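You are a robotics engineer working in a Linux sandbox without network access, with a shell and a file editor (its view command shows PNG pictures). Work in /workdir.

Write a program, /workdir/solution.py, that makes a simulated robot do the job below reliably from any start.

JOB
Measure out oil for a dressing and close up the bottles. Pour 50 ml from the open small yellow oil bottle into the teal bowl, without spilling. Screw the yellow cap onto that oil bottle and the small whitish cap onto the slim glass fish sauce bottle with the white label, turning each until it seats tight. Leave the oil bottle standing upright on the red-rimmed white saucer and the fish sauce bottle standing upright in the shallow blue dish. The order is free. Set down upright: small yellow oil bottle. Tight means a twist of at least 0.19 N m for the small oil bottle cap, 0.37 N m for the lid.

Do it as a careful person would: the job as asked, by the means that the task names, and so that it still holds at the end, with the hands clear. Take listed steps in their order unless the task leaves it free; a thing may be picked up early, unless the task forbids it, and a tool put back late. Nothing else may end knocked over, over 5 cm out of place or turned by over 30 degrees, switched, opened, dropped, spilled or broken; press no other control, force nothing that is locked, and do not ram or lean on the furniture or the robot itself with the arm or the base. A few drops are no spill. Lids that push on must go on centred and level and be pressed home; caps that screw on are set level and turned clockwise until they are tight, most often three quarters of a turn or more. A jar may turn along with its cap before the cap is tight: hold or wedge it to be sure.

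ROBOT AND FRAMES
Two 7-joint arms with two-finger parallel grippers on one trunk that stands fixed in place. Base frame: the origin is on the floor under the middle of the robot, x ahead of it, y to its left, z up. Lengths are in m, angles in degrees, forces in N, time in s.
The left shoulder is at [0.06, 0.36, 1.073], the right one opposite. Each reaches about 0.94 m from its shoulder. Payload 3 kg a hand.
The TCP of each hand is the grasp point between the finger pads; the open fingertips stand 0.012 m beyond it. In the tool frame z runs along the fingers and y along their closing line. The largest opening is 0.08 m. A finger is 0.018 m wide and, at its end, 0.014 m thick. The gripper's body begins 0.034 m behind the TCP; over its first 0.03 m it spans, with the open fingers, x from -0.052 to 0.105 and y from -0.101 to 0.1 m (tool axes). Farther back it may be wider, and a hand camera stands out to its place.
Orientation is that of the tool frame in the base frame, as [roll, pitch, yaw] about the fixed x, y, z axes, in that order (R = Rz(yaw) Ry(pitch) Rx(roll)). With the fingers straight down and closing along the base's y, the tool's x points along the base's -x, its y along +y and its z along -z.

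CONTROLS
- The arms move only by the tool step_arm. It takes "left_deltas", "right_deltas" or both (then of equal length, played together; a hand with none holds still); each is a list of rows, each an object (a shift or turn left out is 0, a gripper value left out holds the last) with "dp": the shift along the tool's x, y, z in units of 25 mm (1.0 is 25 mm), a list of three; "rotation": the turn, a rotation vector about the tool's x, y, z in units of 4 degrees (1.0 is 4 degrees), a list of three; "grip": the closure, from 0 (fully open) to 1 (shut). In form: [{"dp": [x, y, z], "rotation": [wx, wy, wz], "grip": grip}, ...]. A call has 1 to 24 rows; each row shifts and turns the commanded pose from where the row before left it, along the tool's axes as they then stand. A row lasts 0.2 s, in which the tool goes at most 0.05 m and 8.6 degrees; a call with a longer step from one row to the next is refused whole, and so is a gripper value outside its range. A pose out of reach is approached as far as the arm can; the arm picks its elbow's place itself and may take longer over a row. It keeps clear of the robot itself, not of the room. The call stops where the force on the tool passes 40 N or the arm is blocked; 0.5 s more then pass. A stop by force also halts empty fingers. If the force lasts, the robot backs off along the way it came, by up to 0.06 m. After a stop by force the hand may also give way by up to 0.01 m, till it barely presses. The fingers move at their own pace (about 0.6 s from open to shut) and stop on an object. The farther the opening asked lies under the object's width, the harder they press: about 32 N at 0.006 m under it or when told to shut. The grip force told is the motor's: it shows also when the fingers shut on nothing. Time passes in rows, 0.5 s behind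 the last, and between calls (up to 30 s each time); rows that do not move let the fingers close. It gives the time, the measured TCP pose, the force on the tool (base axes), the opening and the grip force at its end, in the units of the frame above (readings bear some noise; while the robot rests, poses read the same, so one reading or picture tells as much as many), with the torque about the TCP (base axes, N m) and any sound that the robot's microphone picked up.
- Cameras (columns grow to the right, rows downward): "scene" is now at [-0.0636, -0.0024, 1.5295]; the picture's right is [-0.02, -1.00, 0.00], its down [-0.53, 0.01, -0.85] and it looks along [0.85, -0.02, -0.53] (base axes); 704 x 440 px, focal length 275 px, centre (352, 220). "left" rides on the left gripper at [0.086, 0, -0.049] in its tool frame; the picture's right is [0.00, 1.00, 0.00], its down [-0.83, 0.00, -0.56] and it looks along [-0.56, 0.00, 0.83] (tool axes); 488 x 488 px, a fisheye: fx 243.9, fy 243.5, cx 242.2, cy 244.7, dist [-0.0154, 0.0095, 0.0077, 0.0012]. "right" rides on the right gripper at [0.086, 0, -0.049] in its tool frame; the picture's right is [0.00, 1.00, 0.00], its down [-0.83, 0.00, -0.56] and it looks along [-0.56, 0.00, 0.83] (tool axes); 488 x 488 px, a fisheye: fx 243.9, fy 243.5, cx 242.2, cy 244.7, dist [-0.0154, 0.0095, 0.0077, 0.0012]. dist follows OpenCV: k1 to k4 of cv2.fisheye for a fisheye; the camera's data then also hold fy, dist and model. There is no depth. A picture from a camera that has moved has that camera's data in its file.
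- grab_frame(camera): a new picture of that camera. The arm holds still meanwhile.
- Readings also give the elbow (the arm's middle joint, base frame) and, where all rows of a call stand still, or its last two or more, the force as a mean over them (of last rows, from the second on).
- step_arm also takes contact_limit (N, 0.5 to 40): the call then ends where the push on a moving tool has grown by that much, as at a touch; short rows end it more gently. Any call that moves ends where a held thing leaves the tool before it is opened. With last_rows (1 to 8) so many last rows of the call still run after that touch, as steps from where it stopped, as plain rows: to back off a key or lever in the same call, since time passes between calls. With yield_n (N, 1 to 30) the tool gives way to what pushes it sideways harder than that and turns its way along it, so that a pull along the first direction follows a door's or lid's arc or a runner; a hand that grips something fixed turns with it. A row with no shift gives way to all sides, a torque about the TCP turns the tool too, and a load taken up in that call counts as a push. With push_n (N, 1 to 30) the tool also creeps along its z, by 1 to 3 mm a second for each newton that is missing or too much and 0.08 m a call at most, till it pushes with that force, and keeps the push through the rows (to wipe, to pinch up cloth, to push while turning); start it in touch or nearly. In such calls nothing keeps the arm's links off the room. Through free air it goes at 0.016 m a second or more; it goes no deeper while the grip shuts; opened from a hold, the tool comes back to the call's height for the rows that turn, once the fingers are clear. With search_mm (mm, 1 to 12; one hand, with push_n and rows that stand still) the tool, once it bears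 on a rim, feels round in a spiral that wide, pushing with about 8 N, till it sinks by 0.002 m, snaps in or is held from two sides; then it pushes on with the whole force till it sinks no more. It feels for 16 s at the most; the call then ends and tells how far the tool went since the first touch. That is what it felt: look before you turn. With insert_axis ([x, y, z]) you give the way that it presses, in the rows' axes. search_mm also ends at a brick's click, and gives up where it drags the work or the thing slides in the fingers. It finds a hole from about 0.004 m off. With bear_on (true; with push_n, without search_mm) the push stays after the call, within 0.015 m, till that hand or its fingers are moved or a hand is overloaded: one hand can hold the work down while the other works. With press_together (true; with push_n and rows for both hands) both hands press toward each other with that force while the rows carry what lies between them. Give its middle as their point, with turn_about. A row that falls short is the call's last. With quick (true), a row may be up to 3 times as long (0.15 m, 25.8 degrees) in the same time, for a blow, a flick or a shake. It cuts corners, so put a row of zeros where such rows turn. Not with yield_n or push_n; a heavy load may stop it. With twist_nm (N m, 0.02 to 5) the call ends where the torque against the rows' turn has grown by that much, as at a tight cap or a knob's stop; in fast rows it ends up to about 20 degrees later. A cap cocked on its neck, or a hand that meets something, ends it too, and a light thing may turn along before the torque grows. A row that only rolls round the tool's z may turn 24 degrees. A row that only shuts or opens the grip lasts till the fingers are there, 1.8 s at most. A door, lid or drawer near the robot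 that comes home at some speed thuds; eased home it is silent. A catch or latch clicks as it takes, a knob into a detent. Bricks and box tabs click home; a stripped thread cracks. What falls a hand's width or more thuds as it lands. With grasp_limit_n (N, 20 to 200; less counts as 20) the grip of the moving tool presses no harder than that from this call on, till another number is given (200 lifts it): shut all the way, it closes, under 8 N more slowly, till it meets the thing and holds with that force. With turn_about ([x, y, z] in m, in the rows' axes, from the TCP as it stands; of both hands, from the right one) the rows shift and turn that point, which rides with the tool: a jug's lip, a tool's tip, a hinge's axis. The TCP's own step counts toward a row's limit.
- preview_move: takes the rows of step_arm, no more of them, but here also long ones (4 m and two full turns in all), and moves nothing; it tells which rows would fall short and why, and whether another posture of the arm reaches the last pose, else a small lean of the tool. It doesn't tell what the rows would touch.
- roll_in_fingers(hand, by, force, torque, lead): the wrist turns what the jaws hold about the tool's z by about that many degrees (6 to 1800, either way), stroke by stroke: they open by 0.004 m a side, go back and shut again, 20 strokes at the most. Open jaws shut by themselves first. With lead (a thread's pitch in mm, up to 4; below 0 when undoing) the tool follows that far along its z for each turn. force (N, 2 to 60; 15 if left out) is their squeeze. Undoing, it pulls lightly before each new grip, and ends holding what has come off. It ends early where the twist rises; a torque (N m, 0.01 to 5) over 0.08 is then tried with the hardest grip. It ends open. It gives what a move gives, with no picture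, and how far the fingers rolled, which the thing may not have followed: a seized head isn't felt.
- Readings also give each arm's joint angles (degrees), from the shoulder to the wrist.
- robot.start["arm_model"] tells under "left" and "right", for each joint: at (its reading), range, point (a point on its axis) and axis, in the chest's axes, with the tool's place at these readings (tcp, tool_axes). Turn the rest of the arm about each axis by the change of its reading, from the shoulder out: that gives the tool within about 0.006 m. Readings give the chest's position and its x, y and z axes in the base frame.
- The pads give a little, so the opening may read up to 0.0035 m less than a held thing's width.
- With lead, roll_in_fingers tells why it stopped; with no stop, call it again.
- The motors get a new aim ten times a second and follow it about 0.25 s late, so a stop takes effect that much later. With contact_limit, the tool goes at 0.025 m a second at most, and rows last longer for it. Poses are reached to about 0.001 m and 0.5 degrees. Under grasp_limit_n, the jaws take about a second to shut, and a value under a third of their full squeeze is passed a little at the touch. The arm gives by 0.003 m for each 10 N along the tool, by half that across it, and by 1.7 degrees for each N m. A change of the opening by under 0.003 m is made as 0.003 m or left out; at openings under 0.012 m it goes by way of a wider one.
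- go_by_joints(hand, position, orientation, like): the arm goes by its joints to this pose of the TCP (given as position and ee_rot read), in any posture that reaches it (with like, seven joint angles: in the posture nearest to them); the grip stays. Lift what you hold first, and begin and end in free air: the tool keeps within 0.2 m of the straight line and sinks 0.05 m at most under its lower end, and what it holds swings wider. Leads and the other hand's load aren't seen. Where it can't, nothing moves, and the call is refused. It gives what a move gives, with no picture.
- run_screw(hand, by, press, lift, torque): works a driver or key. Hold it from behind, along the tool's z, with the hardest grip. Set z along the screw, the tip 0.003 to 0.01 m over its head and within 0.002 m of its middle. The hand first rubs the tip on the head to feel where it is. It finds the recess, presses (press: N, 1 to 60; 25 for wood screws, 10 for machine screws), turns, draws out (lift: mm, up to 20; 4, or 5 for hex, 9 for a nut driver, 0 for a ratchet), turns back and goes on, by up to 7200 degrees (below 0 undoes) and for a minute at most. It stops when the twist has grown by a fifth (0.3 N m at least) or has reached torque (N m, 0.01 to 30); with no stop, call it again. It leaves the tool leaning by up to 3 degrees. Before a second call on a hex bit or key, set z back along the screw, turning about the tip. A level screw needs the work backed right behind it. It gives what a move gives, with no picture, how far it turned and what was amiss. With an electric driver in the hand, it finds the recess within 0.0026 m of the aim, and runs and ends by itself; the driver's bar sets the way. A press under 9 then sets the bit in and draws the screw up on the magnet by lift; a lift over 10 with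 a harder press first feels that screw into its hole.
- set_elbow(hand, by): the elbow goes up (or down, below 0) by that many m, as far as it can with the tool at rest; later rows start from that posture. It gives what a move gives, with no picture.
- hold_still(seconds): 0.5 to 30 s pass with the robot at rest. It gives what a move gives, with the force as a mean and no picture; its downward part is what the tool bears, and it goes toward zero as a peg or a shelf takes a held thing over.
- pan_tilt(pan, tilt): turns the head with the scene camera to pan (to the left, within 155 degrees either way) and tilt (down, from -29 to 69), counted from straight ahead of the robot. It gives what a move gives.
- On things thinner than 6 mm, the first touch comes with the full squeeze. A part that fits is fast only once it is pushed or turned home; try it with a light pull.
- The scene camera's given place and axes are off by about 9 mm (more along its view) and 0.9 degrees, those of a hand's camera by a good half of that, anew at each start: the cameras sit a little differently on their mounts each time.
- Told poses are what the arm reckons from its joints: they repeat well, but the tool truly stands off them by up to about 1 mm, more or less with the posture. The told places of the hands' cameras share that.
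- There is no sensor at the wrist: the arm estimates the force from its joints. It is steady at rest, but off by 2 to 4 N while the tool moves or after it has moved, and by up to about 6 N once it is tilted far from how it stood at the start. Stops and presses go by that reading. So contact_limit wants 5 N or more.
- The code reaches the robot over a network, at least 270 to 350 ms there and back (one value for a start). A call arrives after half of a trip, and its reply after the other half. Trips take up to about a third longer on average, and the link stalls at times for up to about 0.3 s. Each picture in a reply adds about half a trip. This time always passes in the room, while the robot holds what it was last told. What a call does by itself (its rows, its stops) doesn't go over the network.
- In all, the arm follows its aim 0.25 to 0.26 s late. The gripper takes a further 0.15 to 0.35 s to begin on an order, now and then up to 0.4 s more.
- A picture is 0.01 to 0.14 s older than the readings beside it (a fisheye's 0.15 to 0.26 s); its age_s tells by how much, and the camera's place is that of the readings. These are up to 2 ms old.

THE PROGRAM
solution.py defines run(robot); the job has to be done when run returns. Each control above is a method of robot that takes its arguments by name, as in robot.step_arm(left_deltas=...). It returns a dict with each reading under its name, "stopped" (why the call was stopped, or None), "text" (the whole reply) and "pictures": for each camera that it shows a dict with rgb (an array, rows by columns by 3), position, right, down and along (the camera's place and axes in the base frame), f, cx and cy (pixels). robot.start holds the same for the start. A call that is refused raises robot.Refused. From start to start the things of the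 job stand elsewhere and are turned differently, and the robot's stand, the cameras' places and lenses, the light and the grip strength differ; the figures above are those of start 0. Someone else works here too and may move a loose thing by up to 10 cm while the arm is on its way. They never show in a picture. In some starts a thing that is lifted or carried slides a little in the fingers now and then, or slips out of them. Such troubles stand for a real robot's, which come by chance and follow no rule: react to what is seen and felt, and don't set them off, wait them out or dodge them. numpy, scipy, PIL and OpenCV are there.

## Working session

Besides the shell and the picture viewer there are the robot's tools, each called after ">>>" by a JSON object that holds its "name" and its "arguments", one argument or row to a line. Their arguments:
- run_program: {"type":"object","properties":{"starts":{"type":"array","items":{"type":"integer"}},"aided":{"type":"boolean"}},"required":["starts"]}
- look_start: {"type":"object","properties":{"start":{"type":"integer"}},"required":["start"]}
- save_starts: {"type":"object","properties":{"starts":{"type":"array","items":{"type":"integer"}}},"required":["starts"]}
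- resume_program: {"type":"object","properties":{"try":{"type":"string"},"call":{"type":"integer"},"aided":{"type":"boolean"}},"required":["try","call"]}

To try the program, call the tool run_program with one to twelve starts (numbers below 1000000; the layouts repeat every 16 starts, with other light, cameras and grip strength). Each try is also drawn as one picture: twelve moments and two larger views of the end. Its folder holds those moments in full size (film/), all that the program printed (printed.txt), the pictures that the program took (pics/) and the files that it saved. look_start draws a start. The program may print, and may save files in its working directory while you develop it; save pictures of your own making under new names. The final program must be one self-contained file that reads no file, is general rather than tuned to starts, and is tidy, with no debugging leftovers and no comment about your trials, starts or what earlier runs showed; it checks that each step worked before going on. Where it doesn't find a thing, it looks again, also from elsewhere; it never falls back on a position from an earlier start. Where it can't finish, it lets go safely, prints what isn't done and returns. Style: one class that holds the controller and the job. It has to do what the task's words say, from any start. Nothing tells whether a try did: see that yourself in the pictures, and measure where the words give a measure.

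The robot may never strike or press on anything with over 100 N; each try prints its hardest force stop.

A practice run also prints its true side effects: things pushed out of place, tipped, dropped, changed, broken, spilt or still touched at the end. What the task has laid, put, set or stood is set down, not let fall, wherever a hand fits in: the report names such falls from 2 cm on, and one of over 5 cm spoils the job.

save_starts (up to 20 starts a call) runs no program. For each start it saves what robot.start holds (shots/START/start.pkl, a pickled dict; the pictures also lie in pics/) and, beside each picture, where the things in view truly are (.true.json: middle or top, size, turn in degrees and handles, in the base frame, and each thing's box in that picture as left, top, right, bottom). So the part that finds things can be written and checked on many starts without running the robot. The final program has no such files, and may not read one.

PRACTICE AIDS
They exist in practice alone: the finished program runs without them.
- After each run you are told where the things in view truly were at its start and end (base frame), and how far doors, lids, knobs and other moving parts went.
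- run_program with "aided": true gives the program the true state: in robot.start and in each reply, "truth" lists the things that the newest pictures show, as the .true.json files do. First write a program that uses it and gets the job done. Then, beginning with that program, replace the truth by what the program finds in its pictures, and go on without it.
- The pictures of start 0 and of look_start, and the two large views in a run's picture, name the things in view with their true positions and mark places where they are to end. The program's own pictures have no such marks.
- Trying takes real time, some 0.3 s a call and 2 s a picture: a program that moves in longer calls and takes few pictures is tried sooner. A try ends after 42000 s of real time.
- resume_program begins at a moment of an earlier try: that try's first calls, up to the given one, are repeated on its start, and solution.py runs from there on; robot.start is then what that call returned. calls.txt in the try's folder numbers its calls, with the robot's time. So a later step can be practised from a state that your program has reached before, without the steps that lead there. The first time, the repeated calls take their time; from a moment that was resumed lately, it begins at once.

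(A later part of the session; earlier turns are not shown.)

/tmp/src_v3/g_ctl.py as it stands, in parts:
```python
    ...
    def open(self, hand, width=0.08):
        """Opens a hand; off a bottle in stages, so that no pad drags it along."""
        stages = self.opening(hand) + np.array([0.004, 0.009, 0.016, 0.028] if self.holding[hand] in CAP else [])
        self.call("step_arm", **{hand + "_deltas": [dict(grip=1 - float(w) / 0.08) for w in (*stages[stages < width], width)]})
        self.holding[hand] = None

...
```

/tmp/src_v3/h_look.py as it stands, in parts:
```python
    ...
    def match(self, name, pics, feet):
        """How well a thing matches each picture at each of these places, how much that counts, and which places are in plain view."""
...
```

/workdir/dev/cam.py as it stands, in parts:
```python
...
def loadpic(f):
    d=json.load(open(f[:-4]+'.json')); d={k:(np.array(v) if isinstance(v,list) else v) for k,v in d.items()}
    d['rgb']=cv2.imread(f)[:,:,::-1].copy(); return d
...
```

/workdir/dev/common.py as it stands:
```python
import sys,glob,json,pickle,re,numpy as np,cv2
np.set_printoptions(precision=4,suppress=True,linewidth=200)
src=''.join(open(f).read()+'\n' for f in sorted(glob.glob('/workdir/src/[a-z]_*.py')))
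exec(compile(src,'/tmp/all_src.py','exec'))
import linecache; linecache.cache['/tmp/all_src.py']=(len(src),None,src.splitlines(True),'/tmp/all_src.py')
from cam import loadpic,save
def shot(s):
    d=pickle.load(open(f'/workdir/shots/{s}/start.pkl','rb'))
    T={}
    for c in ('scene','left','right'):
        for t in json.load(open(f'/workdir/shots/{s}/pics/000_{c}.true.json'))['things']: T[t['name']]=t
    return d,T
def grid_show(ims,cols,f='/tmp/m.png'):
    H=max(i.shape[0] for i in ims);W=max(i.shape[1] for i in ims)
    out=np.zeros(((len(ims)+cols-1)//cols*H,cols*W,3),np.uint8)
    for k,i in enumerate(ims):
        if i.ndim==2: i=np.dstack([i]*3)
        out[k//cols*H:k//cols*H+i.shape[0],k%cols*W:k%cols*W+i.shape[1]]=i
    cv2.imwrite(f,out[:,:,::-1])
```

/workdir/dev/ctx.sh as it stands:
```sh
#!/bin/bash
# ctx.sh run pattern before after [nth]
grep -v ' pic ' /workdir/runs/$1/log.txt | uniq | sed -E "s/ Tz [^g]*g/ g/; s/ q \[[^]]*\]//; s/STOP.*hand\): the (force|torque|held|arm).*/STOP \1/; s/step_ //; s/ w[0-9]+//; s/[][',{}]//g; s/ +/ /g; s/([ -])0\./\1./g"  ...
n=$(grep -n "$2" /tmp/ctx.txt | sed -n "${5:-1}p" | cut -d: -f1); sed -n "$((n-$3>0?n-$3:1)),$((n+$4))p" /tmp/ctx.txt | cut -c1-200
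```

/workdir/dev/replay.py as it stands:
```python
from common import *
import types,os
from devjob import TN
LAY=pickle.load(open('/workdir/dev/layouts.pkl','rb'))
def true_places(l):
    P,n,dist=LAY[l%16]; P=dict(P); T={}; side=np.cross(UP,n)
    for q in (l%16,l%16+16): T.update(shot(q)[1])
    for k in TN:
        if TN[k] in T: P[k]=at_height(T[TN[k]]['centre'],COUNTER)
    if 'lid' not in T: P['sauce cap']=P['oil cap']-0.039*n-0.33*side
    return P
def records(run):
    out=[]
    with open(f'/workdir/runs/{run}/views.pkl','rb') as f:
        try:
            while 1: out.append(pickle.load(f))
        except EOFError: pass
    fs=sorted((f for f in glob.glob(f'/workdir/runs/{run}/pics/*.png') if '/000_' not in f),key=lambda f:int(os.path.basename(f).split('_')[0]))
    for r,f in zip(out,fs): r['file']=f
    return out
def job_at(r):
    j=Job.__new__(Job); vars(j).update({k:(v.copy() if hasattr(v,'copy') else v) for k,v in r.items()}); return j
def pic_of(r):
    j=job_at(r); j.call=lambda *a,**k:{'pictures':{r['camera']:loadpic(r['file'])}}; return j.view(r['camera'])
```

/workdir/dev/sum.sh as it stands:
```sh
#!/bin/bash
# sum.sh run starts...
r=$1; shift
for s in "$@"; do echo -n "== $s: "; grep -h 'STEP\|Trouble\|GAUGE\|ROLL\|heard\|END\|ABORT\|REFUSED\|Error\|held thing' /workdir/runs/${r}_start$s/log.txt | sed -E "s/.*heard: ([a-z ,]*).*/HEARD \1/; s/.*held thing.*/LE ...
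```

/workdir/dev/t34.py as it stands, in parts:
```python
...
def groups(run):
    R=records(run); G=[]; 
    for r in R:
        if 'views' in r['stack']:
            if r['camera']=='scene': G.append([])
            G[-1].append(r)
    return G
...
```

```bash
cd /workdir/dev; ./sum.sh 021 10 203 211 214 218 219 5 205 208 215 216 217
```

```text
== 10:   pour oil  l t8 r0.8 G0.0 G28.4 G45.4 T:the oil bottle cant be made out T:not found: oil, oil cap, saucer. T:not found: oil, oil cap, saucer. T:not found: oil, oil cap, saucer. END t228 w3545 
== 203:   pour oil  l t8 r0.65 G0.0 T:the oil bottle slid in the fingers.
 pour oil  l t92 r0.62 G0.0 T:the oil bottle slid in the fingers.
 pour oil  l t142 r0.6 G0.0 G39.8 G48.8
 carry oil  l t285 r0.55
 cap oil  l t351 r0.75 HEARD thud T:the oil cap slipped out of the left hand.
 cap oil  l t441 r0.84 R228 R32! R4! T:not found: oil. T:not found: oil. HEARD thud T:not found: oil. END t620 w3982 
== 211:   pour oil  l t8 r1.6 G0.0 G39.9 G48.5
 carry oil  l t116 r1.1
 cap oil  l t173 r1.1 HEARD thud HEARD thud, thud T:the oil cap slipped out of the left hand.
 shift_cap sauce cap  r t259 r0.81 LEFT-TOOL T:the sauce cap slipped out of the right hand.
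 shift_cap sauce cap  r t322 r0.81
 carry sauce  r t396 r0.81 LEFT-TOOL T:the sauce slipped out of the right hand.
 carry sauce  r t455 r0.81
 cap sauce  r t534 r0.91 R224 R31! R8!
 carry sauce dish r t672 r1.6 T:not found: oil cap. T:not found: oil cap. T:not found: oil cap. END t815 w5669 
== 214:   cap sauce  r t8 r0.84 R223 R29! R3!
 carry sauce dish r t122 r1.6
 pour oil  l t206 r0.94 G0.0 T:the oil bottle cant be made out T:not found: oil. T:not found: oil. T:not found: oil. END t338 w2783 
== 218:   pour oil  l t8 r0.74 G0.0 G28.2 G43.9 G51.0
 carry sauce  l t166 r0.83 T:the sauce cant be made out
 carry sauce  l t225 r0.83 T:the sauce cant be made out
 carry sauce  l t284 r0.83 T:the sauce cant be made out
 carry sauce  l t344 r0.83 T:the sauce cant be made out
 carry sauce  l t405 r0.83 T:the sauce cant be made out
 carry sauce  l t462 r0.95
 carry oil  l t526 r0.83
 cap oil  l t586 r0.83 R228 R36! R6!
 carry sauce  l t695 r0.77
 carry oil saucer l t754 r0.77
 shift_cap sauce cap  l t846 r0.8
 carry sauce  l t906 r0.8
 cap sauce  l t962 r0.72 REFUSED go_by_joints was refused: it found no way there; nothing moved T:go_by_joints was refused: it found no way there; nothing moved.
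 cap sauce  l t966 r0.72 REFUSED go_by_joints was refused: it found no way there; nothing moved T:go_by_joints was refused: it found no way there; nothing moved.
 cap sauce  l t970 r0.72 REFUSED go_by_joints was refused: it found no way there; nothing moved T:go_by_joints was refused: it found no way there; nothing moved.
 cap sauce  l t974 r0.72 REFUSED go_by_joints was refused: it found no way there; nothing moved T:go_by_joints was refused: it found no way there; nothing moved.
 cap sauce  l t978 r0.72 REFUSED go_by_joints was refused: it found no way there; nothing moved T:go_by_joints was refused: it found no way there; nothing moved.
 cap sauce  l t982 r0.72 REFUSED go_by_joints was refused: it found no way there; nothing moved T:go_by_joints was refused: it found no way there; nothing moved. ABORT END t986 w6901 
== 219:   pour oil  l t8 r0.66 G0.0 G27.3 G43.8 T:the left hand didnt get
 pour oil  l t178 r0.65 G43.8 T:the oil bottle slid in the fingers.
 pour oil  l t248 r0.69 G43.8 G49.2
 carry oil  l t335 r0.68 T:the oil bottle slid in the fingers.
 carry oil  l t408 r0.68
 cap oil  l t475 r0.76 HEARD thud T:the oil cap slipped out of the left hand.
 cap oil  l t567 r1.02 R228 R29! R6!
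 carry sauce  l t680 r0.83
 shift_cap sauce cap  l t746 r0.81
 carry sauce  l t800 r0.81
 cap sauce  l t858 r0.81 R217 R22! R5!
 carry sauce  l t982 r0.96
 carry oil  l t1046 r1.05
 carry sauce dish l t1105 r1.12
 carry oil saucer l t1189 r0.27 T:the oil bottle slid in the fingers.
 carry oil saucer l t1273 r0.25 END t1357 w8821 
== 5:   pour oil  l t8 r1.51 G0.0 G31.8 G45.5 G51.0
 carry oil  l t150 r0.51
 cap oil  l t208 r0.5 R223 R30! R3!
 carry oil saucer l t314 r0.77
 carry sauce  r t394 r1.1
 carry sauce  l t452 r1.1
 cap sauce  r t504 r1.1 R223 R31! R7!
 carry sauce dish r t618 r1.5 END t695 w4231 
== 205:   pour oil  l t8 r1.02 G0.0 G42.8 G48.7
 shift_cap oil cap  l t119 r1.05
 carry oil  l t173 r1.1
 cap oil  l t228 r1.07 R223 R32! R3!
 carry oil saucer l t340 r0.77
 carry sauce  r t421 r0.82
 shift_cap sauce cap  r t499 r0.86
 cap sauce  r t541 r0.86 R222 R34! R14!
 carry sauce dish r t658 r1.47 END t742 w7232 
== 208:   pour oil  l t8 r1.2 G0.0 G36.1 G47.7
 carry oil  l t119 r1.1
 cap oil  l t182 r1.1 R223 R33! R4!
 carry oil saucer l t294 r0.77
 carry sauce  r t379 r0.8
 cap sauce  r t444 r0.8 R222 R34! R4!
 carry sauce dish r t559 r1.6 END t643 w4072 
== 215:   pour oil  l t8 r1.22 G0.0 G34.2 G42.8 G48.5
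 cap oil  l t152 r0.89 R229 R25! R9!
 carry oil saucer l t263 r0.77
 carry sauce  r t345 r1.1
 cap sauce  r t405 r1.03 R222 R29! R4!
 carry sauce dish r t520 r1.22 END t601 w3604 
== 216:   pour oil  l t8 r1.45 G0.0 G34.2 G46.5 G48.5
 carry oil  l t153 r0.71
 cap oil  l t210 r0.7 R225 R41! R2!
 carry oil saucer l t317 r0.77
 carry sauce  l t400 r1.1
 cap sauce  r t459 r1.1 R224 R33! R4!
 carry sauce dish r t563 r1.19 END t640 w4581 
== 217:   pour oil  l t8 r0.92 G0.0 T:the oil bottle slid in the fingers.
 pour oil  l t60 r0.91 G0.0 G29.5 G43.8 G51.8
 carry sauce  l t208 r1.1
 cap sauce  r t272 r1.1 R225 R30! R8!
 carry sauce dish r t385 r1.25
 carry oil  l t475 r1.1
 cap oil  l t534 r1.1 R224 R24! R6!
 carry oil saucer l t647 r0.77 END t730 w4828 
```

```bash
cd /workdir/dev && ./ctx.sh 021_start10 "oil bottle cant" 36 1; echo; ./ctx.sh 021_start214 "oil bottle cant" 36 1
```

```text
66 l t100.4 .5787 .6504 1.0497 F -1.8 -2.5 -4.0 g .0623 21.8 
67 l t101.5 .5786 .6485 1.0462 F -.2 -1.9 -5.1 g .0623 22.2 
68 l t106.5 .5785 .6492 1.0106 F -.6 -2.3 -3.2 g .0623 22.1 contact_limit: 7 STOP force
69 l t108.8 .579 .6493 1.0102 F -1.2 -3.2 .7 g .0782 .1 
70 l t110.4 .554 .609 1.0104 F -.4 -2.4 .3 g .0782 .0 
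71 l t111.7 .5579 .6132 1.0374 F -.4 -2.6 .2 g .0782 .0 
 TRUTH MOVED oil .566 .528 1.022 .581 .651 1.043 0
 FIT oil -1.2 1. .97
 FIT oil -1.2 1. .96
 LEVEL .1499 .19
GAUGE 526.7 poured 45.4 15.330321552496898
73 l t113.6 .5548 .6086 1.0108 F -1.3 -2.6 .8 g .0782 .1 
 FIT oil -1.3 1. .95
75 l t115.8 .5784 .6496 1.0097 F -1.0 -2.6 1.0 g .0782 .1 
76 l t118.8 .5788 .6492 1.0099 F -.5 -3.2 .0 g .0621 22.7 grasp_limit_n: 28 
 INHAND oil 33. 1. 3. 0 .1
 LIE 80. . 3. 1. . . .00
78 l t120.9 .5786 .6495 1.0497 F -.6 -2.2 -5.5 g .0621 22.0 
 INHAND oil 33. -. 3. 0 .1
81 l t124.9 .5322 .5299 1.0383 F -1.3 -3.6 -5.3 g .0621 22.9 
 INHAND oil 33. . 3. 0 .0
 INHAND oil 34. . 3. 0 .0
84 l t130.4 .5348 .5314 1.0119 F .3 -.6 -5.4 g .0621 23.2 
 INHAND oil 33. . 3. 71 71.3
87 l t134.8 .5345 .53 1.0158 F -.6 -1.2 -4.8 g .0621 23.2 
88 l t140.4 .5729 .6352 1.051 F -.5 -2.2 -4.4 g .0621 22.6 
89 l t141.5 .5784 .6484 1.0493 F -1.2 -2.6 -4.9 g .0621 22.6 
90 l t142.5 .5792 .6501 1.0461 F -1.3 -2.5 -4.5 g .0621 22.9 
91 l t147.6 .579 .6504 1.0097 F -1.8 -1.6 -3.6 g .0621 22.1 contact_limit: 7 STOP force
92 l t154.5 .5795 .6495 1.0102 F .1 -3.1 2.6 g .075 .0 
93 l t156.2 .5544 .6102 1.0101 F -1.0 .0 2.6 g .0752 .0 
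94 l t157.4 .5567 .6118 1.035 F -1.1 -1.9 -4.1 g .0754 .1 
95 l t158.5 .5572 .6134 1.0369 F -.8 -2.3 -4.9 g .0759 .1 
 TRUTH MOVED oil .567 .529 1.02 .554 .616 1.07 0
 FIT oil 28.3 41.1 .00
 FIT oil -.3 40. .00
Trouble: the oil bottle cant be made out where it should be.
97 l t162.0 .5342 .5732 1.3102 F -1.5 -2.2 -4.6 g .077 .1 

 FIT oil -. 1. .85
 LEVEL .1549 .16
154 l t226.0 .7822 .1632 1.0288 F -3.1 .7 .7 g .0798 .0 
 FIT oil -.1 .6 .78
 LEVEL .1546 .22
GAUGE 543.6 poured .0 0
156 l t227.7 .7796 .1649 1.0108 F -2.3 1.5 .4 g .0798 .0 
 FIT oil . .6 .78
158 l t230.1 .8142 .135 1.0084 F -1.0 1.2 3.3 g .0798 .0 
159 l t232.3 .8144 .1345 1.0088 F -1.4 1.5 4.1 g .0628 26.0 grasp_limit_n: 28 
 INHAND oil 34. . 4. 0 .0
 LIE 81.7 . 4.7 1. -.014 .012 .93
161 l t234.3 .8149 .135 1.0502 F -1.1 1.7 -2.7 g .0626 25.7 
 INHAND oil 34. -1. 4. 0 .1
 INHAND oil 34. -1. 4. 0 .1
 LIE 81.6 .1 4.7 1. -.012 .01 .91
165 l t237.6 .8149 .1256 1.0373 F -4.4 2.2 -3.6 g .0623 24.0 
 INHAND oil 34. -. 3. 0 .2
 INHAND oil 34. -. 3. 0 .2
 LIE 81.5 .2 4.6 1. -.005 -. .89
169 l t243.5 .8153 .1237 1.0147 F .3 2.8 -4.1 g .0623 24.5 
 INHAND oil 34. . 3. 71 70.8
 INHAND oil 34. . 3. 71 70.8
 LIE 82. 1.6 6.2 1. -.022 -.013 .81
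173 l t249.8 .8154 .1227 1.014 F -1.1 -1.4 -4.5 g .0623 24.5 
174 l t254.6 .8145 .1348 1.0493 F -1.9 -1.1 -3.9 g .0623 23.9 
175 l t255.7 .8144 .1347 1.0463 F -1.8 .2 -3.5 g .0623 23.9 
176 l t260.7 .8146 .1344 1.0087 F -1.4 1.8 .5 g .0623 24.3 contact_limit: 7 
177 l t263.8 .8149 .1352 1.0115 F 2.0 .7 2.5 g .0803 6.9 
178 l t265.7 .78 .1636 1.0121 F -8.5 4.2 23.1 g .08 6.9 
179 l t266.7 .7793 .1661 1.0124 F -10.1 4.5 29.3 g .08 6.5 
180 l t267.8 .7828 .1636 1.0152 F -1.7 1.6 .8 g .0789 1.2 
181 l t268.9 .7838 .1632 1.0268 F -.9 .1 -4.5 g .0787 .6 
 TRUTH MOVED oil .819 .091 1.023 .784 .161 1.058 5
 FIT oil 33. -28.4 .00
 FIT oil 4. -25.9 .09
Trouble: the oil bottle cant be made out where it should be.
183 l t272.8 .63 .1969 1.3087 F -1.4 .6 -5.3 g .0787 .0 
```

```bash
cd /workdir/dev && ./ctx.sh 021_start203 "ROLL 4 " 3 16; echo; ./ctx.sh 021_start211 "oil cap slipped" 9 2; echo; ./ctx.sh 021_start219 "left hand didnt" 22 2
```

```text
337 l t527.5 .6701 .2472 1.1695 F -.3 .4 3.0 g .0466 .0 
338 l t529.7 .6696 .2473 1.1694 F -.4 2.3 2.4 g .0348 37.3 grasp_limit_n: 36 
339 l t531.0 .6694 .2471 1.1696 F -.5 -.3 1.7 g .0349 37.3 twist_nm: .31 STOP torque
 ROLL 4 z 1.1696 the amount asked; the commanded pose is now the measured one
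340 l t532.4 .67 .2479 1.1696 F 1.0 .9 1.8 g .0458 .0 
341 l t533.8 .6691 .2462 1.2298 F 1.8 .8 1.7 g .0458 .1 
342 go_by l t538.7 .3254 .659 1.3393 F 2.5 1.3 1.8 g .0458 .1 
343 l t540.1 .3257 .659 1.3392 F 2.6 1.3 1.7 g .0798 .0 
344 r t551.2 .669 .2418 1.0295 F .6 -4.7 .1 g .0749 .0 
345 r t554.6 .6569 .1478 1.309 F 2.8 -4.1 -5.0 g .0767 .0 
346 r t555.6 .6587 .1474 1.3099 F 2.3 -4.0 -6.1 g .0768 .2 
347 go_by r t559.3 .398 -.1442 1.3381 F -.3 .4 -6.1 g .078 .1 
 TRUTH MOVED oil .669 .247 1.043 .389 -.154 1.333 108
 TRUTH MOVED oil cap .669 .248 1.196 .343 -.257 1.296 108
 TRACK | bowl .65? | oil .00<0.00@113 | dish .49? | saucer 1.02 | sauce .69 | sauce cap .23 | ( oil)
351 go_by l t564.2 .2764 .5645 1.3099 F .7 .7 .7 g .0798 .2 
353 go_by l t566.9 .4391 .3745 1.3104 F 1.2 1.5 1.8 g .0798 .1 
355 go_by l t571.5 .326 .6594 1.3397 F 1.4 .3 1.6 g .0798 .1 
356 go_by r t573.9 .5778 -.0562 1.3087 F -.2 -.9 -5.0 g .0797 .1 
 TRUTH MOVED oil .389 -.154 1.333 .564 -.06 1.307 90

 FIT oil cap .4 -1.1 1.00
157 l t209.4 .7137 .2418 .9646 F -1.4 -.4 .6 g .0573 .0 
158 l t210.8 .7124 .2406 .9339 F -.8 -1.0 -.2 g .0573 .0 
159 l t212.7 .7124 .2401 .9337 F -1.4 1.0 -.2 g .0343 39.0 grasp_limit_n: 36 
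160 l t214.1 .7124 .2401 .9337 F -1.5 1.1 -.2 g .0495 .1 
161 l t217.4 .7128 .2417 .9335 F 1.5 -.7 .4 g .0495 .1 
162 l t219.2 .7128 .2416 .9336 F 1.7 -.6 .7 g .0347 39.1 grasp_limit_n: 36 
163 l t222.8 .7071 .2095 1.23 F -2.7 1.9 -.1 g .0 22.7 STOP held
164 l t224.5 .707 .2096 1.2302 F -1.2 1.9 .4 g .08 .0 EXTRA heard: thud thud
Trouble: the oil cap slipped out of the left hand.
165 l t226.1 .707 .2096 1.23 F .4 -.3 .3 g .08 .1 
166 go_by l t228.7 .4472 .4577 1.3388 F .5 -1.8 .9 g .08 .1 

79 l t147.2 .491 .622 1.0198 F 3.2 1.9 -2.1 g .0616 23.7 contact_limit: 7 STOP force
80 l t149.7 .4905 .6227 1.0199 F 3.6 1.8 -1.1 g .0777 .1 
81 l t151.4 .4746 .5784 1.0199 F 3.1 2.7 -2.7 g .0777 .0 
82 l t152.5 .476 .5835 1.0104 F 3.3 2.2 -2.2 g .0777 .0 
 TRUTH MOVED oil .694 .252 1.015 .492 .626 1.043 0
 FIT oil -.2 .4 .84
 FIT oil -.2 .3 .84
 LEVEL .1200 .10
GAUGE 420.0 poured 43.8 16.03999431419539
84 l t154.2 .4747 .579 1.0101 F 3.4 2.5 -2.6 g .0777 .0 
 FIT oil -.2 .3 .85
 FIT oil -.1 .3 .84
86 l t156.4 .4914 .6234 1.0097 F 2.7 1.6 -2.2 g .0777 .1 
87 l t158.9 .4913 .6231 1.0099 F 3.7 .2 -.2 g .0614 25.0 grasp_limit_n: 28 
 INHAND oil 33. -. 3. 0 .3
 LIE 79.8 -.5 4.1 1. -.016 -.007 .98
89 l t163.1 .4904 .6245 1.2199 F 3.4 1.4 -7.2 g .0625 23.7 
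 INHAND oil -53. 1. 2. 0 .3
 INHAND oil -53. 1. 2. 0 .3
 LIE 80. . 3. 1. . . .00
93 l t166.1 .4919 .6228 1.2202 F 3.3 2.0 -6.8 g .0625 23.7 
94 l t169.1 .4949 .6223 1.1006 F 4.8 1.7 -2.0 g .0616 23.7 STOP force
Trouble: the left hand didnt get where it should: stopped in row 11 (left hand): the force on the tool passed its limit at 50 N (the readings are from after the stop); the commanded pose is now the me
95 l t171.6 .4948 .622 1.0999 F 3.4 2.0 -2.4 g .0775 .0 
96 l t174.3 .4611 .5407 1.3099 F 3.6 2.1 -2.9 g .0775 .1 
```

```bash
cd /workdir/dev && cat > t41.py <<'E'
import glob,re,collections,numpy as np
S=collections.defaultdict(list)
for f in sorted(glob.glob('/workdir/runs/*/log.txt')):
    last={}; first={}
    for l in open(f):
        m=re.match(r'(\d+) \S+ ([lr]) t([\d.]+) .* g ([\d.]+) ([\d.]+) ',l)
        if not m: continue
        n,h,t,g,F=int(m[1]),m[2],*map(float,m.groups()[2:]); p=last.get(h)
        hold=lambda g,F:.05<g<.072 and F>9
        if hold(g,F) and not(p and hold(*p[1:])): first[h]=[g,F,g]
        if hold(g,F): first[h][2]=min(first[h][2],g)
        if p and hold(*p[1:]) and not hold(g,F) and g>.06: S[f.split('/')[3][:3]].append((int(f.split('start')[1].split('/')[0]),n,first[h][2],p[1],p[2],t-tl,g,F))
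        last[h]=(t,g,F); tl=t
for r,v in S.items():
    a=np.array(v); print(r,len(a),'min g',np.quantile(a[:,2],[0,.5,1]).round(4),'F',np.quantile(a[:,4],[0,.5,1]).round(1),'dur',np.median(a[:,5]).round(1))
    for x in v:
        if x[5]>np.median(a[:,5])+1.3 or x[7]>1 or x[6]<.0765: print('      ',np.round(x,4).tolist())
E
python t41.py
```

```text
010 4 min g [0.0634 0.064  0.0648] F [24.1 24.6 24.9] dur 1.9
013 91 min g [0.0559 0.0637 0.0648] F [22.5 25.8 32.3] dur 1.4
015 9 min g [0.0611 0.0669 0.0674] F [ 9.1  9.4 22. ] dur 4.1
       [12.0, 48.0, 0.0667, 0.0667, 9.4, 4.1, 0.0667, 9.0]
       [14.0, 40.0, 0.0664, 0.0664, 10.7, 6.4, 0.0667, 7.6]
       [15.0, 156.0, 0.0669, 0.0669, 9.3, 1.0, 0.0669, 9.0]
       [19.0, 72.0, 0.0611, 0.0611, 22.0, 5.3, 0.0647, 0.1]
       [5.0, 45.0, 0.0674, 0.0674, 9.1, 5.0, 0.0672, 8.8]
       [5.0, 95.0, 0.067, 0.067, 9.4, 5.0, 0.0667, 7.2]
019 76 min g [0.0608 0.0627 0.0659] F [16.2 18.6 20.4] dur 2.1
020 47 min g [0.0605 0.0637 0.0649] F [16.9 19.1 23.7] dur 2.2
       [2.0, 100.0, 0.0605, 0.0619, 21.2, 13.9, 0.0725, 0.1]
021 67 min g [0.0609 0.0624 0.0651] F [18.8 23.1 27.4] dur 2.1
       [10.0, 92.0, 0.0621, 0.0621, 22.1, 6.9, 0.075, 0.0]
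       [203.0, 344.0, 0.0631, 0.0631, 24.0, 11.1, 0.0749, 0.0]
       [214.0, 177.0, 0.0623, 0.0623, 24.3, 3.1, 0.0803, 6.9]
```

```bash
cd /workdir/dev && cat > x.py <<'E'
from replay import *
ims=[]
for run,ns in (('021_start10',(74,77,96)),('021_start214',(160,163,182))):
    for r in records(run):
        if r['n'] in ns or (r['n']-1 in ns and 0): ims.append(loadpic(r['file'])['rgb']); print(run,r['n'],r['camera'])
grid_show([i[:,:488] for i in ims],3)
E
python x.py
```

```text
021_start10 74 left
021_start10 77 left
021_start10 96 left
021_start214 160 left
021_start214 163 right
021_start214 182 left
```

View /tmp/m.png

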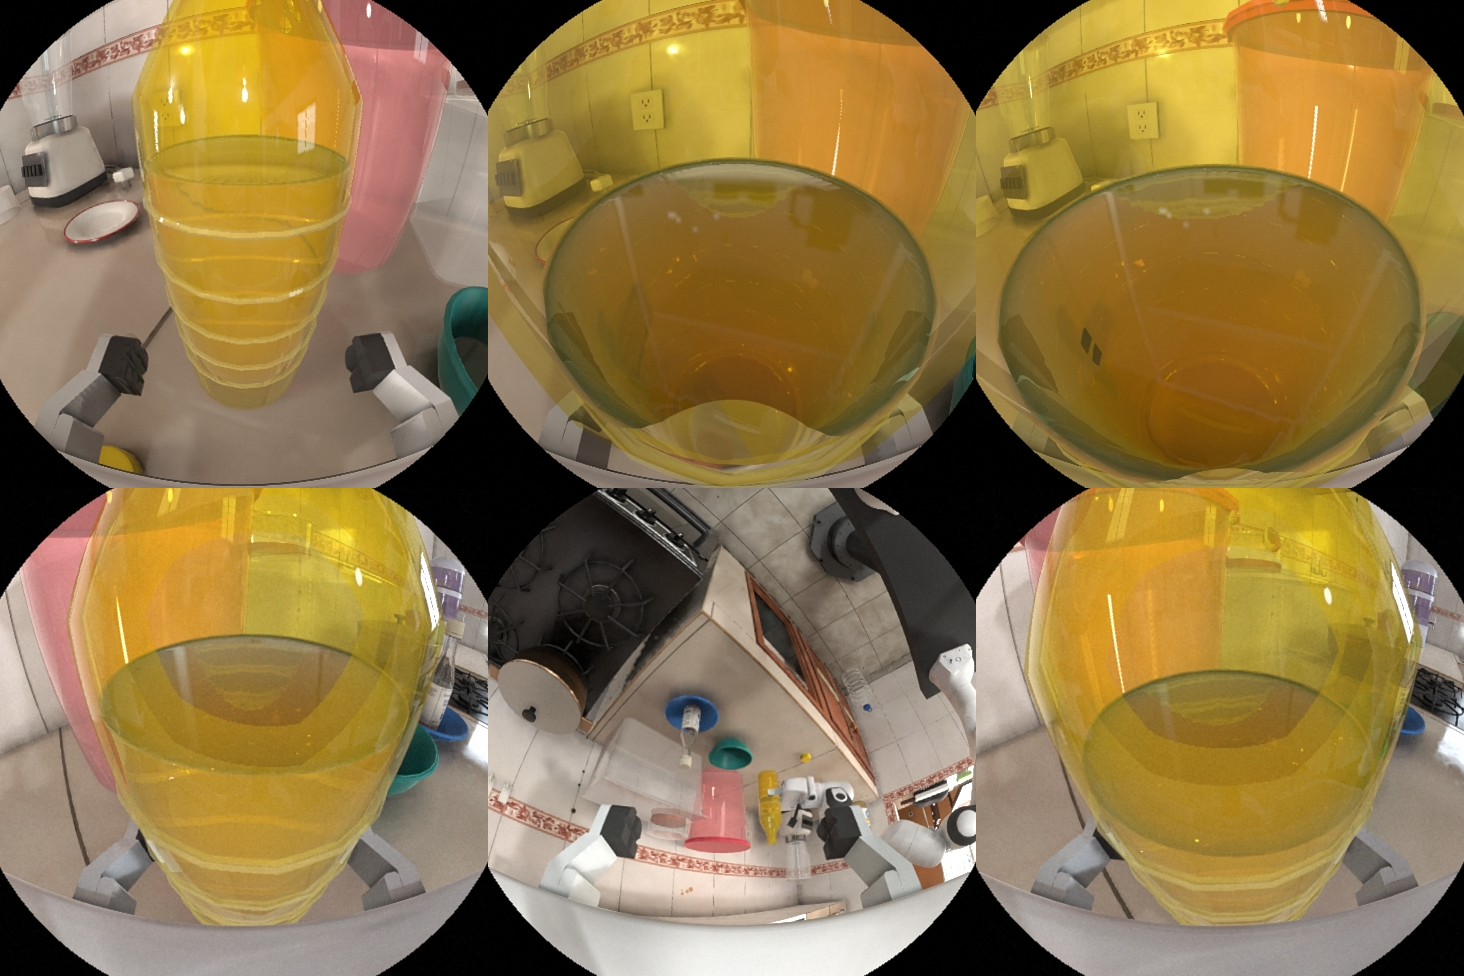

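```bash
cd /workdir && sed -n 89,94p runs/021_start10/calls.txt | cut -c1-200; cat > dev/mkexp.sh <<'E'
#!/bin/bash
# mkexp.sh : body on stdin
cat > /workdir/solution.py <<'P'
import numpy as np
from scipy.spatial.transform import Rotation
def run(robot):
    S=dict(robot.start); H=['left']
    if abs(S['right_gripper_width']-.063)<.006: H[0]='right'
    def show(tag='',pic=True):
        h=H[0]; e=''
        if pic:
            r=robot.grab_frame(camera=h); R=Rotation.from_euler('xyz',S[h+'_ee_rot'],degrees=True).as_matrix()
            for t in r.get('truth',[]):
                if t['name']=='small oil bottle': e=str((R.T@(np.array(t['centre'])-S[h+'_position'])*1000).round())+' z%.3f tilt %s turn %s'%(t['centre'][2],t.get('tilt'),t.get('turn',t.get('yaw')))
        print(tag,'t%.1f'%S['t'],'g',S[h+'_gripper_width'],S[h+'_finger_force'],'F',S[h+'_force'],e)
    def go(rows,**k):
        S.update(robot.step_arm(**{H[0]+'_deltas':rows},**k))
    G=lambda w:dict(grip=1-w/.08)
    D=lambda x=0,y=0,z=0:dict(dp=[x/25,y/25,z/25])
P
sed 's/^/    /' >> /workdir/solution.py
E
chmod +x dev/mkexp.sh; dev/mkexp.sh <<'E'
show('0')
for w in (.0661,.0711,.0781,.08): go([G(w)]); show(w)
go([G(.08)],grasp_limit_n=200); show('lim200')
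go([{}]*15); show('wait')
E
```

```text
89 141.5 s step_arm
90 142.5 s step_arm
91 147.6 s step_arm
92 154.5 s step_arm
93 156.2 s step_arm
94 157.4 s step_arm
```

>>> {"name": "resume_program", "arguments": {
  "try": "021_start10",
  "call": 91,
  "aided": true
}}

```text
start 10: the program ran to its end; ended at 161 s after 13 calls; force stops 0; side effects: none; picture: runs/022_start10/film.png
truly, at the start (base frame, m): fish sauce bottle middle [0.568, 0.352, 1.004], turned -53.0 degrees; shallow dish middle [0.759, 0.218, 0.935], turned -89.0 degrees; small oil bottle middle [0.581, 0.652, 1.043], turned -55.0 degrees; cheese bowl middle [0.721, 0.509, 0.948], turned 35.0 degrees; saucer middle [0.497, 0.948, 0.927], turned -34.0 degrees
truly, at the end (base frame, m): fish sauce bottle middle [0.568, 0.352, 1.004], turned -53.0 degrees; shallow dish middle [0.759, 0.218, 0.935], turned -89.0 degrees; small oil bottle middle [0.581, 0.653, 1.043], turned -52.0 degrees; cheese bowl middle [0.721, 0.509, 0.948], turned 35.0 degrees; saucer middle [0.497, 0.948, 0.927], turned -34.0 degrees; tall plastic tub middle [0.778, 0.754, 1.056], turned -51.0 degrees; tall tub lid middle [0.778, 0.754, 1.196], turned -51.0 degrees; lid middle [0.645, 0.334, 0.929], turned -51.0 degrees; annatto tub middle [0.918, 0.616, 1.163], turned -51.0 degrees; annatto tub lid middle [0.918, 0.616, 1.191], turned -51.0 degrees; colander middle [0.619, 0.649, 0.606], turned -51.0 degrees; storage box middle [0.978, 0.543, 1.025], turned -51.0 degrees; storage box lid middle [0.978, 0.543, 1.134], turned -51.0 degrees; blender plug middle [0.554, 1.092, 0.941], turned -149.0 degrees
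0 t147.6 g 0.0621 22.7 F [-1.8, -1.6, -3.6] [33.  0.  3.] z1.043 tilt 0 turn -53.0
0.0661 t149.7 g 0.0669 3.7 F [-1.0, -1.6, 0.9] [32.  0.  3.] z1.043 tilt 0 turn -53.0
0.0711 t151.5 g 0.0711 0.0 F [-0.8, -2.3, -0.1] [33.  1.  4.] z1.043 tilt 0 turn -52.0
0.0781 t153.2 g 0.078 0.0 F [-1.0, -2.2, -0.2] [33.  0.  4.] z1.043 tilt 0 turn -52.0
0.08 t154.7 g 0.078 0.0 F [-0.9, -2.3, -0.1] [33.  0.  4.] z1.043 tilt 0 turn -52.0
lim200 t156.4 g 0.078 0.0 F [-0.9, -2.5, -0.1] [33.  0.  4.] z1.043 tilt 0 turn -52.0
wait t160.7 g 0.078 0.0 F [-0.9, -2.2, -0.1] [33.  0.  4.] z1.043 tilt 0 turn -52.0
```

```bash
cd /workdir && dev/mkexp.sh <<'E'
go([G(w) for w in (.0661,.0711,.0781,.08)]); show('staged')
go([G(.08)],grasp_limit_n=200); show('lim200')
go([{}]*15); show('wait')
E
```

```text
(no output)
```

>>> {"name": "resume_program", "arguments": {
  "try": "021_start10",
  "call": 91,
  "aided": true
}}

```text
start 10: the program ran to its end; ended at 161 s after 6 calls; force stops 0; side effects: small oil is still touched; picture: runs/023_start10/film.png
truly, at the start (base frame, m): fish sauce bottle middle [0.568, 0.352, 1.004], turned -53.0 degrees; shallow dish middle [0.759, 0.218, 0.935], turned -89.0 degrees; small oil bottle middle [0.581, 0.652, 1.043], turned -55.0 degrees; cheese bowl middle [0.721, 0.509, 0.948], turned 35.0 degrees; saucer middle [0.497, 0.948, 0.927], turned -34.0 degrees
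truly, at the end (base frame, m): fish sauce bottle middle [0.568, 0.352, 1.004], turned -53.0 degrees; shallow dish middle [0.759, 0.218, 0.935], turned -89.0 degrees; small oil bottle middle [0.577, 0.652, 1.043], turned -56.0 degrees; cheese bowl middle [0.721, 0.509, 0.948], turned 35.0 degrees; saucer middle [0.497, 0.948, 0.927], turned -34.0 degrees; tall plastic tub middle [0.778, 0.754, 1.056], turned -51.0 degrees; tall tub lid middle [0.778, 0.754, 1.196], turned -51.0 degrees; lid middle [0.645, 0.334, 0.929], turned -51.0 degrees; annatto tub middle [0.918, 0.616, 1.163], turned -51.0 degrees; annatto tub lid middle [0.918, 0.616, 1.191], turned -51.0 degrees; colander middle [0.619, 0.649, 0.606], turned -51.0 degrees; storage box middle [0.978, 0.543, 1.025], turned -51.0 degrees; storage box lid middle [0.978, 0.543, 1.134], turned -51.0 degrees; blender plug middle [0.554, 1.092, 0.941], turned -149.0 degrees
staged t154.5 g 0.075 0.0 F [0.1, -3.1, 2.6] [33. -3.  1.] z1.043 tilt 0 turn -56.0
lim200 t156.2 g 0.0752 0.1 F [0.2, -3.0, 3.2] [33. -3.  1.] z1.043 tilt 0 turn -56.0
wait t160.6 g 0.0764 0.1 F [0.7, -3.2, 2.5] [33. -4.  1.] z1.043 tilt 0 turn -56.0
```

```bash
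cd /workdir && dev/mkexp.sh <<'E'
if S['t']>500: H[0]='right'
show('stuck')
for k in range(2):
    go([G(.0565),{},{}],grasp_limit_n=28); show('grip')
    g=S[H[0]+'_gripper_width']
    go([G(min(w,.08)) for w in (g+.004,g+.009,g+.016,.08)]); show('staged')
go([D(z=-10)]*2); show('back')
E
```

```text
(no output)
```

>>> {"name": "resume_program", "arguments": {
  "try": "021_start10",
  "call": 92,
  "aided": true
}}

```text
start 10: the program ran to its end; ended at 175 s after 11 calls; force stops 0; side effects: small oil is still touched; picture: runs/024_start10/film.png
truly, at the start (base frame, m): fish sauce bottle middle [0.568, 0.352, 1.004], turned -53.0 degrees; shallow dish middle [0.759, 0.218, 0.935], turned -89.0 degrees; small oil bottle middle [0.581, 0.652, 1.043], turned -55.0 degrees; cheese bowl middle [0.721, 0.509, 0.948], turned 35.0 degrees; saucer middle [0.497, 0.948, 0.927], turned -34.0 degrees
truly, at the end (base frame, m): fish sauce bottle middle [0.568, 0.352, 1.004], turned -53.0 degrees; shallow dish middle [0.759, 0.218, 0.935], turned -89.0 degrees; small oil bottle middle [0.565, 0.636, 1.043], turned -56.0 degrees; cheese bowl middle [0.721, 0.509, 0.948], turned 35.0 degrees; saucer middle [0.497, 0.948, 0.927], turned -34.0 degrees; tall plastic tub middle [0.778, 0.754, 1.056], turned -51.0 degrees; tall tub lid middle [0.778, 0.754, 1.196], turned -51.0 degrees; lid middle [0.645, 0.334, 0.929], turned -51.0 degrees; annatto tub middle [0.918, 0.616, 1.163], turned -51.0 degrees; annatto tub lid middle [0.918, 0.616, 1.191], turned -51.0 degrees; colander middle [0.619, 0.649, 0.606], turned -51.0 degrees; storage box middle [0.978, 0.543, 1.025], turned -51.0 degrees; storage box lid middle [0.978, 0.543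, 1.134], turned -51.0 degrees
stuck t154.5 g 0.075 0.0 F [0.1, -3.1, 2.6] [33. -4.  1.] z1.043 tilt 0 turn -56.0
grip t161.2 g 0.0754 25.0 F [-1.6, -4.2, 4.6] [33. -3.  0.] z1.043 tilt 0 turn -56.0
staged t164.2 g 0.078 0.0 F [0.3, -2.3, 0.4] [33. -5.  1.] z1.043 tilt 0 turn -56.0
grip t170.9 g 0.0777 22.9 F [-1.3, -0.1, 0.8] [33. -4.  1.] z1.043 tilt 0 turn -56.0
staged t173.0 g 0.0791 0.0 F [-0.1, -2.0, 0.3] [33. -4.  1.] z1.043 tilt 0 turn -56.0
back t174.8 g 0.0791 0.1 F [-1.3, 0.1, 3.0] [32. -5.  1.] z1.043 tilt 0 turn -56.0
```

>>> {"name": "resume_program", "arguments": {
  "try": "021_start214",
  "call": 177,
  "aided": true
}}

```text
start 214: the program ran to its end; ended at 282 s after 11 calls; force stops 0; side effects: none; picture: runs/025_start214/film.png
truly, at the start (base frame, m): fish sauce bottle middle [0.632, 0.049, 1.004], turned -89.0 degrees; shallow dish middle [0.783, -0.232, 0.935], turned 146.0 degrees; small oil bottle middle [0.817, 0.132, 1.043], turned -73.0 degrees; cheese bowl middle [0.825, -0.045, 0.948], turned 86.0 degrees; saucer middle [0.797, 0.45, 0.927], turned 89.0 degrees; lid middle [0.639, -0.143, 0.929], turned -91.0 degrees
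truly, at the end (base frame, m): fish sauce bottle middle [0.787, -0.229, 1.008], turned -122.0 degrees; shallow dish middle [0.783, -0.232, 0.935], turned 146.0 degrees; small oil bottle middle [0.818, 0.132, 1.043], turned -74.0 degrees; cheese bowl middle [0.825, -0.045, 0.948], turned 86.0 degrees; saucer middle [0.797, 0.45, 0.927], turned 89.0 degrees; small oil bottle cap middle [0.687, 0.186, 0.927], turned -91.0 degrees; tall plastic tub middle [1.015, 0.088, 1.056], turned -91.0 degrees; tall tub lid middle [1.015, 0.088, 1.196], turned -91.0 degrees; annatto tub middle [1.03, -0.107, 1.163], turned -91.0 degrees; lid middle [0.787, -0.229, 1.087], turned 84.0 degrees; annatto tub lid middle [1.03, -0.107, 1.191], turned -91.0 degrees; colander middle [0.825, 0.113, 0.606], turned -91.0 degrees; storage box middle [1.028, -0.202, 1.025], turned -91.0 degrees; storage box lid middle [1.028, -0.202, 1.134], turned -91.0 degrees
truly, parts that move: igniter button slides from 0 (shut) to 4 (open) mm: -0 at the start, -0 to -0 on the way, -0 at the end; back left burner knob turns from 0 (shut) to 180 (open) degrees: 0 at the start, 0 to 0 on the way, 0 at the end; front left burner knob turns from 0 (shut) to 180 (open) degrees: 0 at the start, 0 to 0 on the way, 0 at the end
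stuck t268.6 g 0.0777 0.2 F [-1.2, -0.4, 1.0] [34.  0.  5.] z1.043 tilt 0 turn -73.0
grip t271.6 g 0.0621 23.6 F [-1.0, 0.1, 0.9] [34. -0.  5.] z1.043 tilt 0 turn -74.0
staged t274.4 g 0.0782 0.0 F [-1.1, -0.2, 0.8] [34. -0.  5.] z1.043 tilt 0 turn -74.0
grip t277.2 g 0.0621 22.1 F [-1.1, 0.0, 3.5] [34. -0.  5.] z1.043 tilt 0 turn -74.0
staged t279.4 g 0.0782 0.1 F [-0.5, 0.8, 1.1] [35. -0.  5.] z1.043 tilt 0 turn -74.0
back t281.3 g 0.0782 0.0 F [-0.9, 0.1, 1.1] [34. -1. 24.] z1.043 tilt 0 turn -74.0
```

>>> {"name": "resume_program", "arguments": {
  "try": "021_start203",
  "call": 344,
  "aided": true
}}

```text
start 203: the program ran to its end; ended at 574 s after 11 calls; force stops 0; side effects: small oil is still touched; picture: runs/026_start203/film.png
truly, at the start (base frame, m): fish sauce bottle middle [0.509, 0.324, 1.004], turned -96.0 degrees; shallow dish middle [0.798, 0.268, 0.935], turned -128.0 degrees; small oil bottle middle [0.49, 0.625, 1.043], turned -9.0 degrees; cheese bowl middle [0.655, 0.391, 0.948], turned 121.0 degrees; saucer middle [0.49, 0.842, 0.927], turned -64.0 degrees
truly, at the end (base frame, m): fish sauce bottle middle [0.509, 0.324, 1.004], turned -96.0 degrees; shallow dish middle [0.798, 0.268, 0.935], turned -128.0 degrees; small oil bottle middle [0.674, 0.224, 1.043], turned -11.0 degrees; cheese bowl middle [0.655, 0.391, 0.948], turned 121.0 degrees; saucer middle [0.49, 0.842, 0.927], turned -64.0 degrees; small oil bottle cap middle [0.673, 0.223, 1.162], turned -178.0 degrees; lid middle [0.568, 0.286, 0.929], turned -50.0 degrees; storage box middle [0.898, 0.499, 1.025], turned -50.0 degrees; storage box lid middle [0.898, 0.499, 1.134], turned -50.0 degrees; back left burner knob middle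 [0.726, -0.094, 0.828], turned to 0.0 degrees (shut 0.0, open 180.0); tall tub lid middle [0.695, 0.708, 1.196], turned -50.0 degrees; annatto tub middle [0.837, 0.572, 1.163], turned -50.0 degrees; annatto tub lid middle [0.837, 0.572, 1.191], turned -50.0 degrees; cast pot lid middle [1.103, 0.156, 1.045], turned 26.0 degrees; front left burner knob middle [0.778, -0.156, 0.828], turned to 0.0 degrees (shut 0.0, open 180.0); cast cooking pot middle [1.103, 0.156, 0.972], turned -48.0 degrees
truly, parts that move: igniter button slides from 0 (shut) to 4 (open) mm: -0 at the start, -0 to -0 on the way, -0 at the end; back left burner knob turns from 0 (shut) to 180 (open) degrees: 0 at the start, 0 to 0 on the way, 0 at the end; front left burner knob turns from 0 (shut) to 180 (open) degrees: 0 at the start, 0 to 0 on the way, 0 at the end
stuck t551.2 g 0.0749 0.0 F [0.6, -4.7, 0.1] [13.  3.  1.] z1.043 tilt 0 turn -11.0
grip t557.9 g 0.0756 27.3 F [2.3, -4.2, 1.4] [13.  3.  1.] z1.043 tilt 0 turn -11.0
staged t560.2 g 0.0782 0.0 F [1.9, -3.3, 0.3] [13.  5.  1.] z1.043 tilt 0 turn -11.0
grip t567.1 g 0.0694 23.4 F [3.4, -4.1, 0.5] [13.  1.  1.] z1.043 tilt 0 turn -11.0
staged t572.0 g 0.0793 0.0 F [2.2, -5.0, -0.3] [13.  5.  1.] z1.043 tilt 0 turn -11.0
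back t573.8 g 0.0799 0.1 F [2.3, -3.6, 0.1] [13.  6.  1.] z1.043 tilt 0 turn -11.0
```

```bash
cd /workdir && dev/mkexp.sh <<'E'
def test(tag):
    go([D(z=-6)]); show(tag+' back6'); go([D(z=6)])
go([G(.06),{},{}],grasp_limit_n=200); show('hard')
g=S['left_gripper_width']
for w in (g+.004,g+.009,.08): go([G(min(w,.08))]); show('open')
test('R2')
go([D(x=-2)]*8,contact_limit=25); show('down')
go([G(.06),{},{}],grasp_limit_n=28); show('close')
g=S['left_gripper_width']
for w in (g+.004,g+.009,.08): go([G(min(w,.08))]); show('open')
test('R1')
E
```

```text
(no output)
```

>>> {"name": "resume_program", "arguments": {
  "try": "021_start10",
  "call": 92,
  "aided": true
}}

```text
start 10: the program ran to its end; ended at 185 s after 24 calls; force stops 0; side effects: small oil is still touched; picture: runs/027_start10/film.png
truly, at the start (base frame, m): fish sauce bottle middle [0.568, 0.352, 1.004], turned -53.0 degrees; shallow dish middle [0.759, 0.218, 0.935], turned -89.0 degrees; small oil bottle middle [0.581, 0.652, 1.043], turned -55.0 degrees; cheese bowl middle [0.721, 0.509, 0.948], turned 35.0 degrees; saucer middle [0.497, 0.948, 0.927], turned -34.0 degrees
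truly, at the end (base frame, m): fish sauce bottle middle [0.568, 0.352, 1.004], turned -53.0 degrees; shallow dish middle [0.759, 0.218, 0.935], turned -89.0 degrees; small oil bottle middle [0.574, 0.652, 1.043], turned -56.0 degrees; cheese bowl middle [0.721, 0.509, 0.948], turned 35.0 degrees; tall plastic tub middle [0.778, 0.754, 1.056], turned -51.0 degrees; tall tub lid middle [0.778, 0.754, 1.196], turned -51.0 degrees; lid middle [0.645, 0.334, 0.929], turned -51.0 degrees; annatto tub middle [0.918, 0.616, 1.163], turned -51.0 degrees; annatto tub lid middle [0.918, 0.616, 1.191], turned -51.0 degrees; colander middle [0.619, 0.649, 0.606], turned -51.0 degrees; storage box middle [0.978, 0.543, 1.025], turned -51.0 degrees; storage box lid middle [0.978, 0.543, 1.134], turned -51.0 degrees
hard t160.7 g 0.0752 40.0 F [-0.7, -2.8, 5.1] [32. -3.  0.] z1.043 tilt 0 turn -56.0
open t162.7 g 0.0768 0.0 F [-0.7, -1.9, 2.5] [32. -4.  1.] z1.043 tilt 0 turn -56.0
open t164.8 g 0.0782 0.0 F [-1.1, -2.1, 3.5] [32. -5.  1.] z1.043 tilt 0 turn -56.0
open t166.5 g 0.0782 0.1 F [-1.5, -1.9, 3.5] [32. -5.  1.] z1.043 tilt 0 turn -56.0
R2 back6 t168.2 g 0.0782 0.1 F [0.8, 0.2, 2.3] [33. -5.  0.] z1.043 tilt 0 turn -56.0
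down t171.9 g 0.0791 0.1 F [-3.3, -3.6, 4.1] [33. -5.  0.] z1.043 tilt 0 turn -56.0
close t175.6 g 0.0692 26.8 F [-2.1, -0.8, 6.2] [33. -0.  0.] z1.043 tilt 0 turn -56.0
open t178.1 g 0.0766 12.9 F [-1.3, -2.5, 0.8] [33. -3. -0.] z1.043 tilt 0 turn -56.0
open t180.1 g 0.0796 0.2 F [-0.4, -3.1, 0.2] [33. -5.  0.] z1.043 tilt 0 turn -56.0
open t181.6 g 0.0796 0.1 F [-0.1, -3.3, 0.4] [33. -5.  0.] z1.043 tilt 0 turn -56.0
R1 back6 t183.2 g 0.0798 0.1 F [0.5, -0.5, 3.1] [33. -5.  1.] z1.043 tilt 0 turn -56.0
```

```bash
cd /workdir && dev/mkexp.sh <<'E'
show('0')
for k in range(12):
    g=S['left_gripper_width']; t=S['t']
    go([G(w) for w in (g+.004,g+.009,g+.016,.08) if w<=.08]); show('%.4f %.1fs'%(g,S['t']-t))
    if S['left_gripper_width']<.0775: break
    go([G(.0565),{},{}],grasp_limit_n=28)
E
```

```text
(no output)
```

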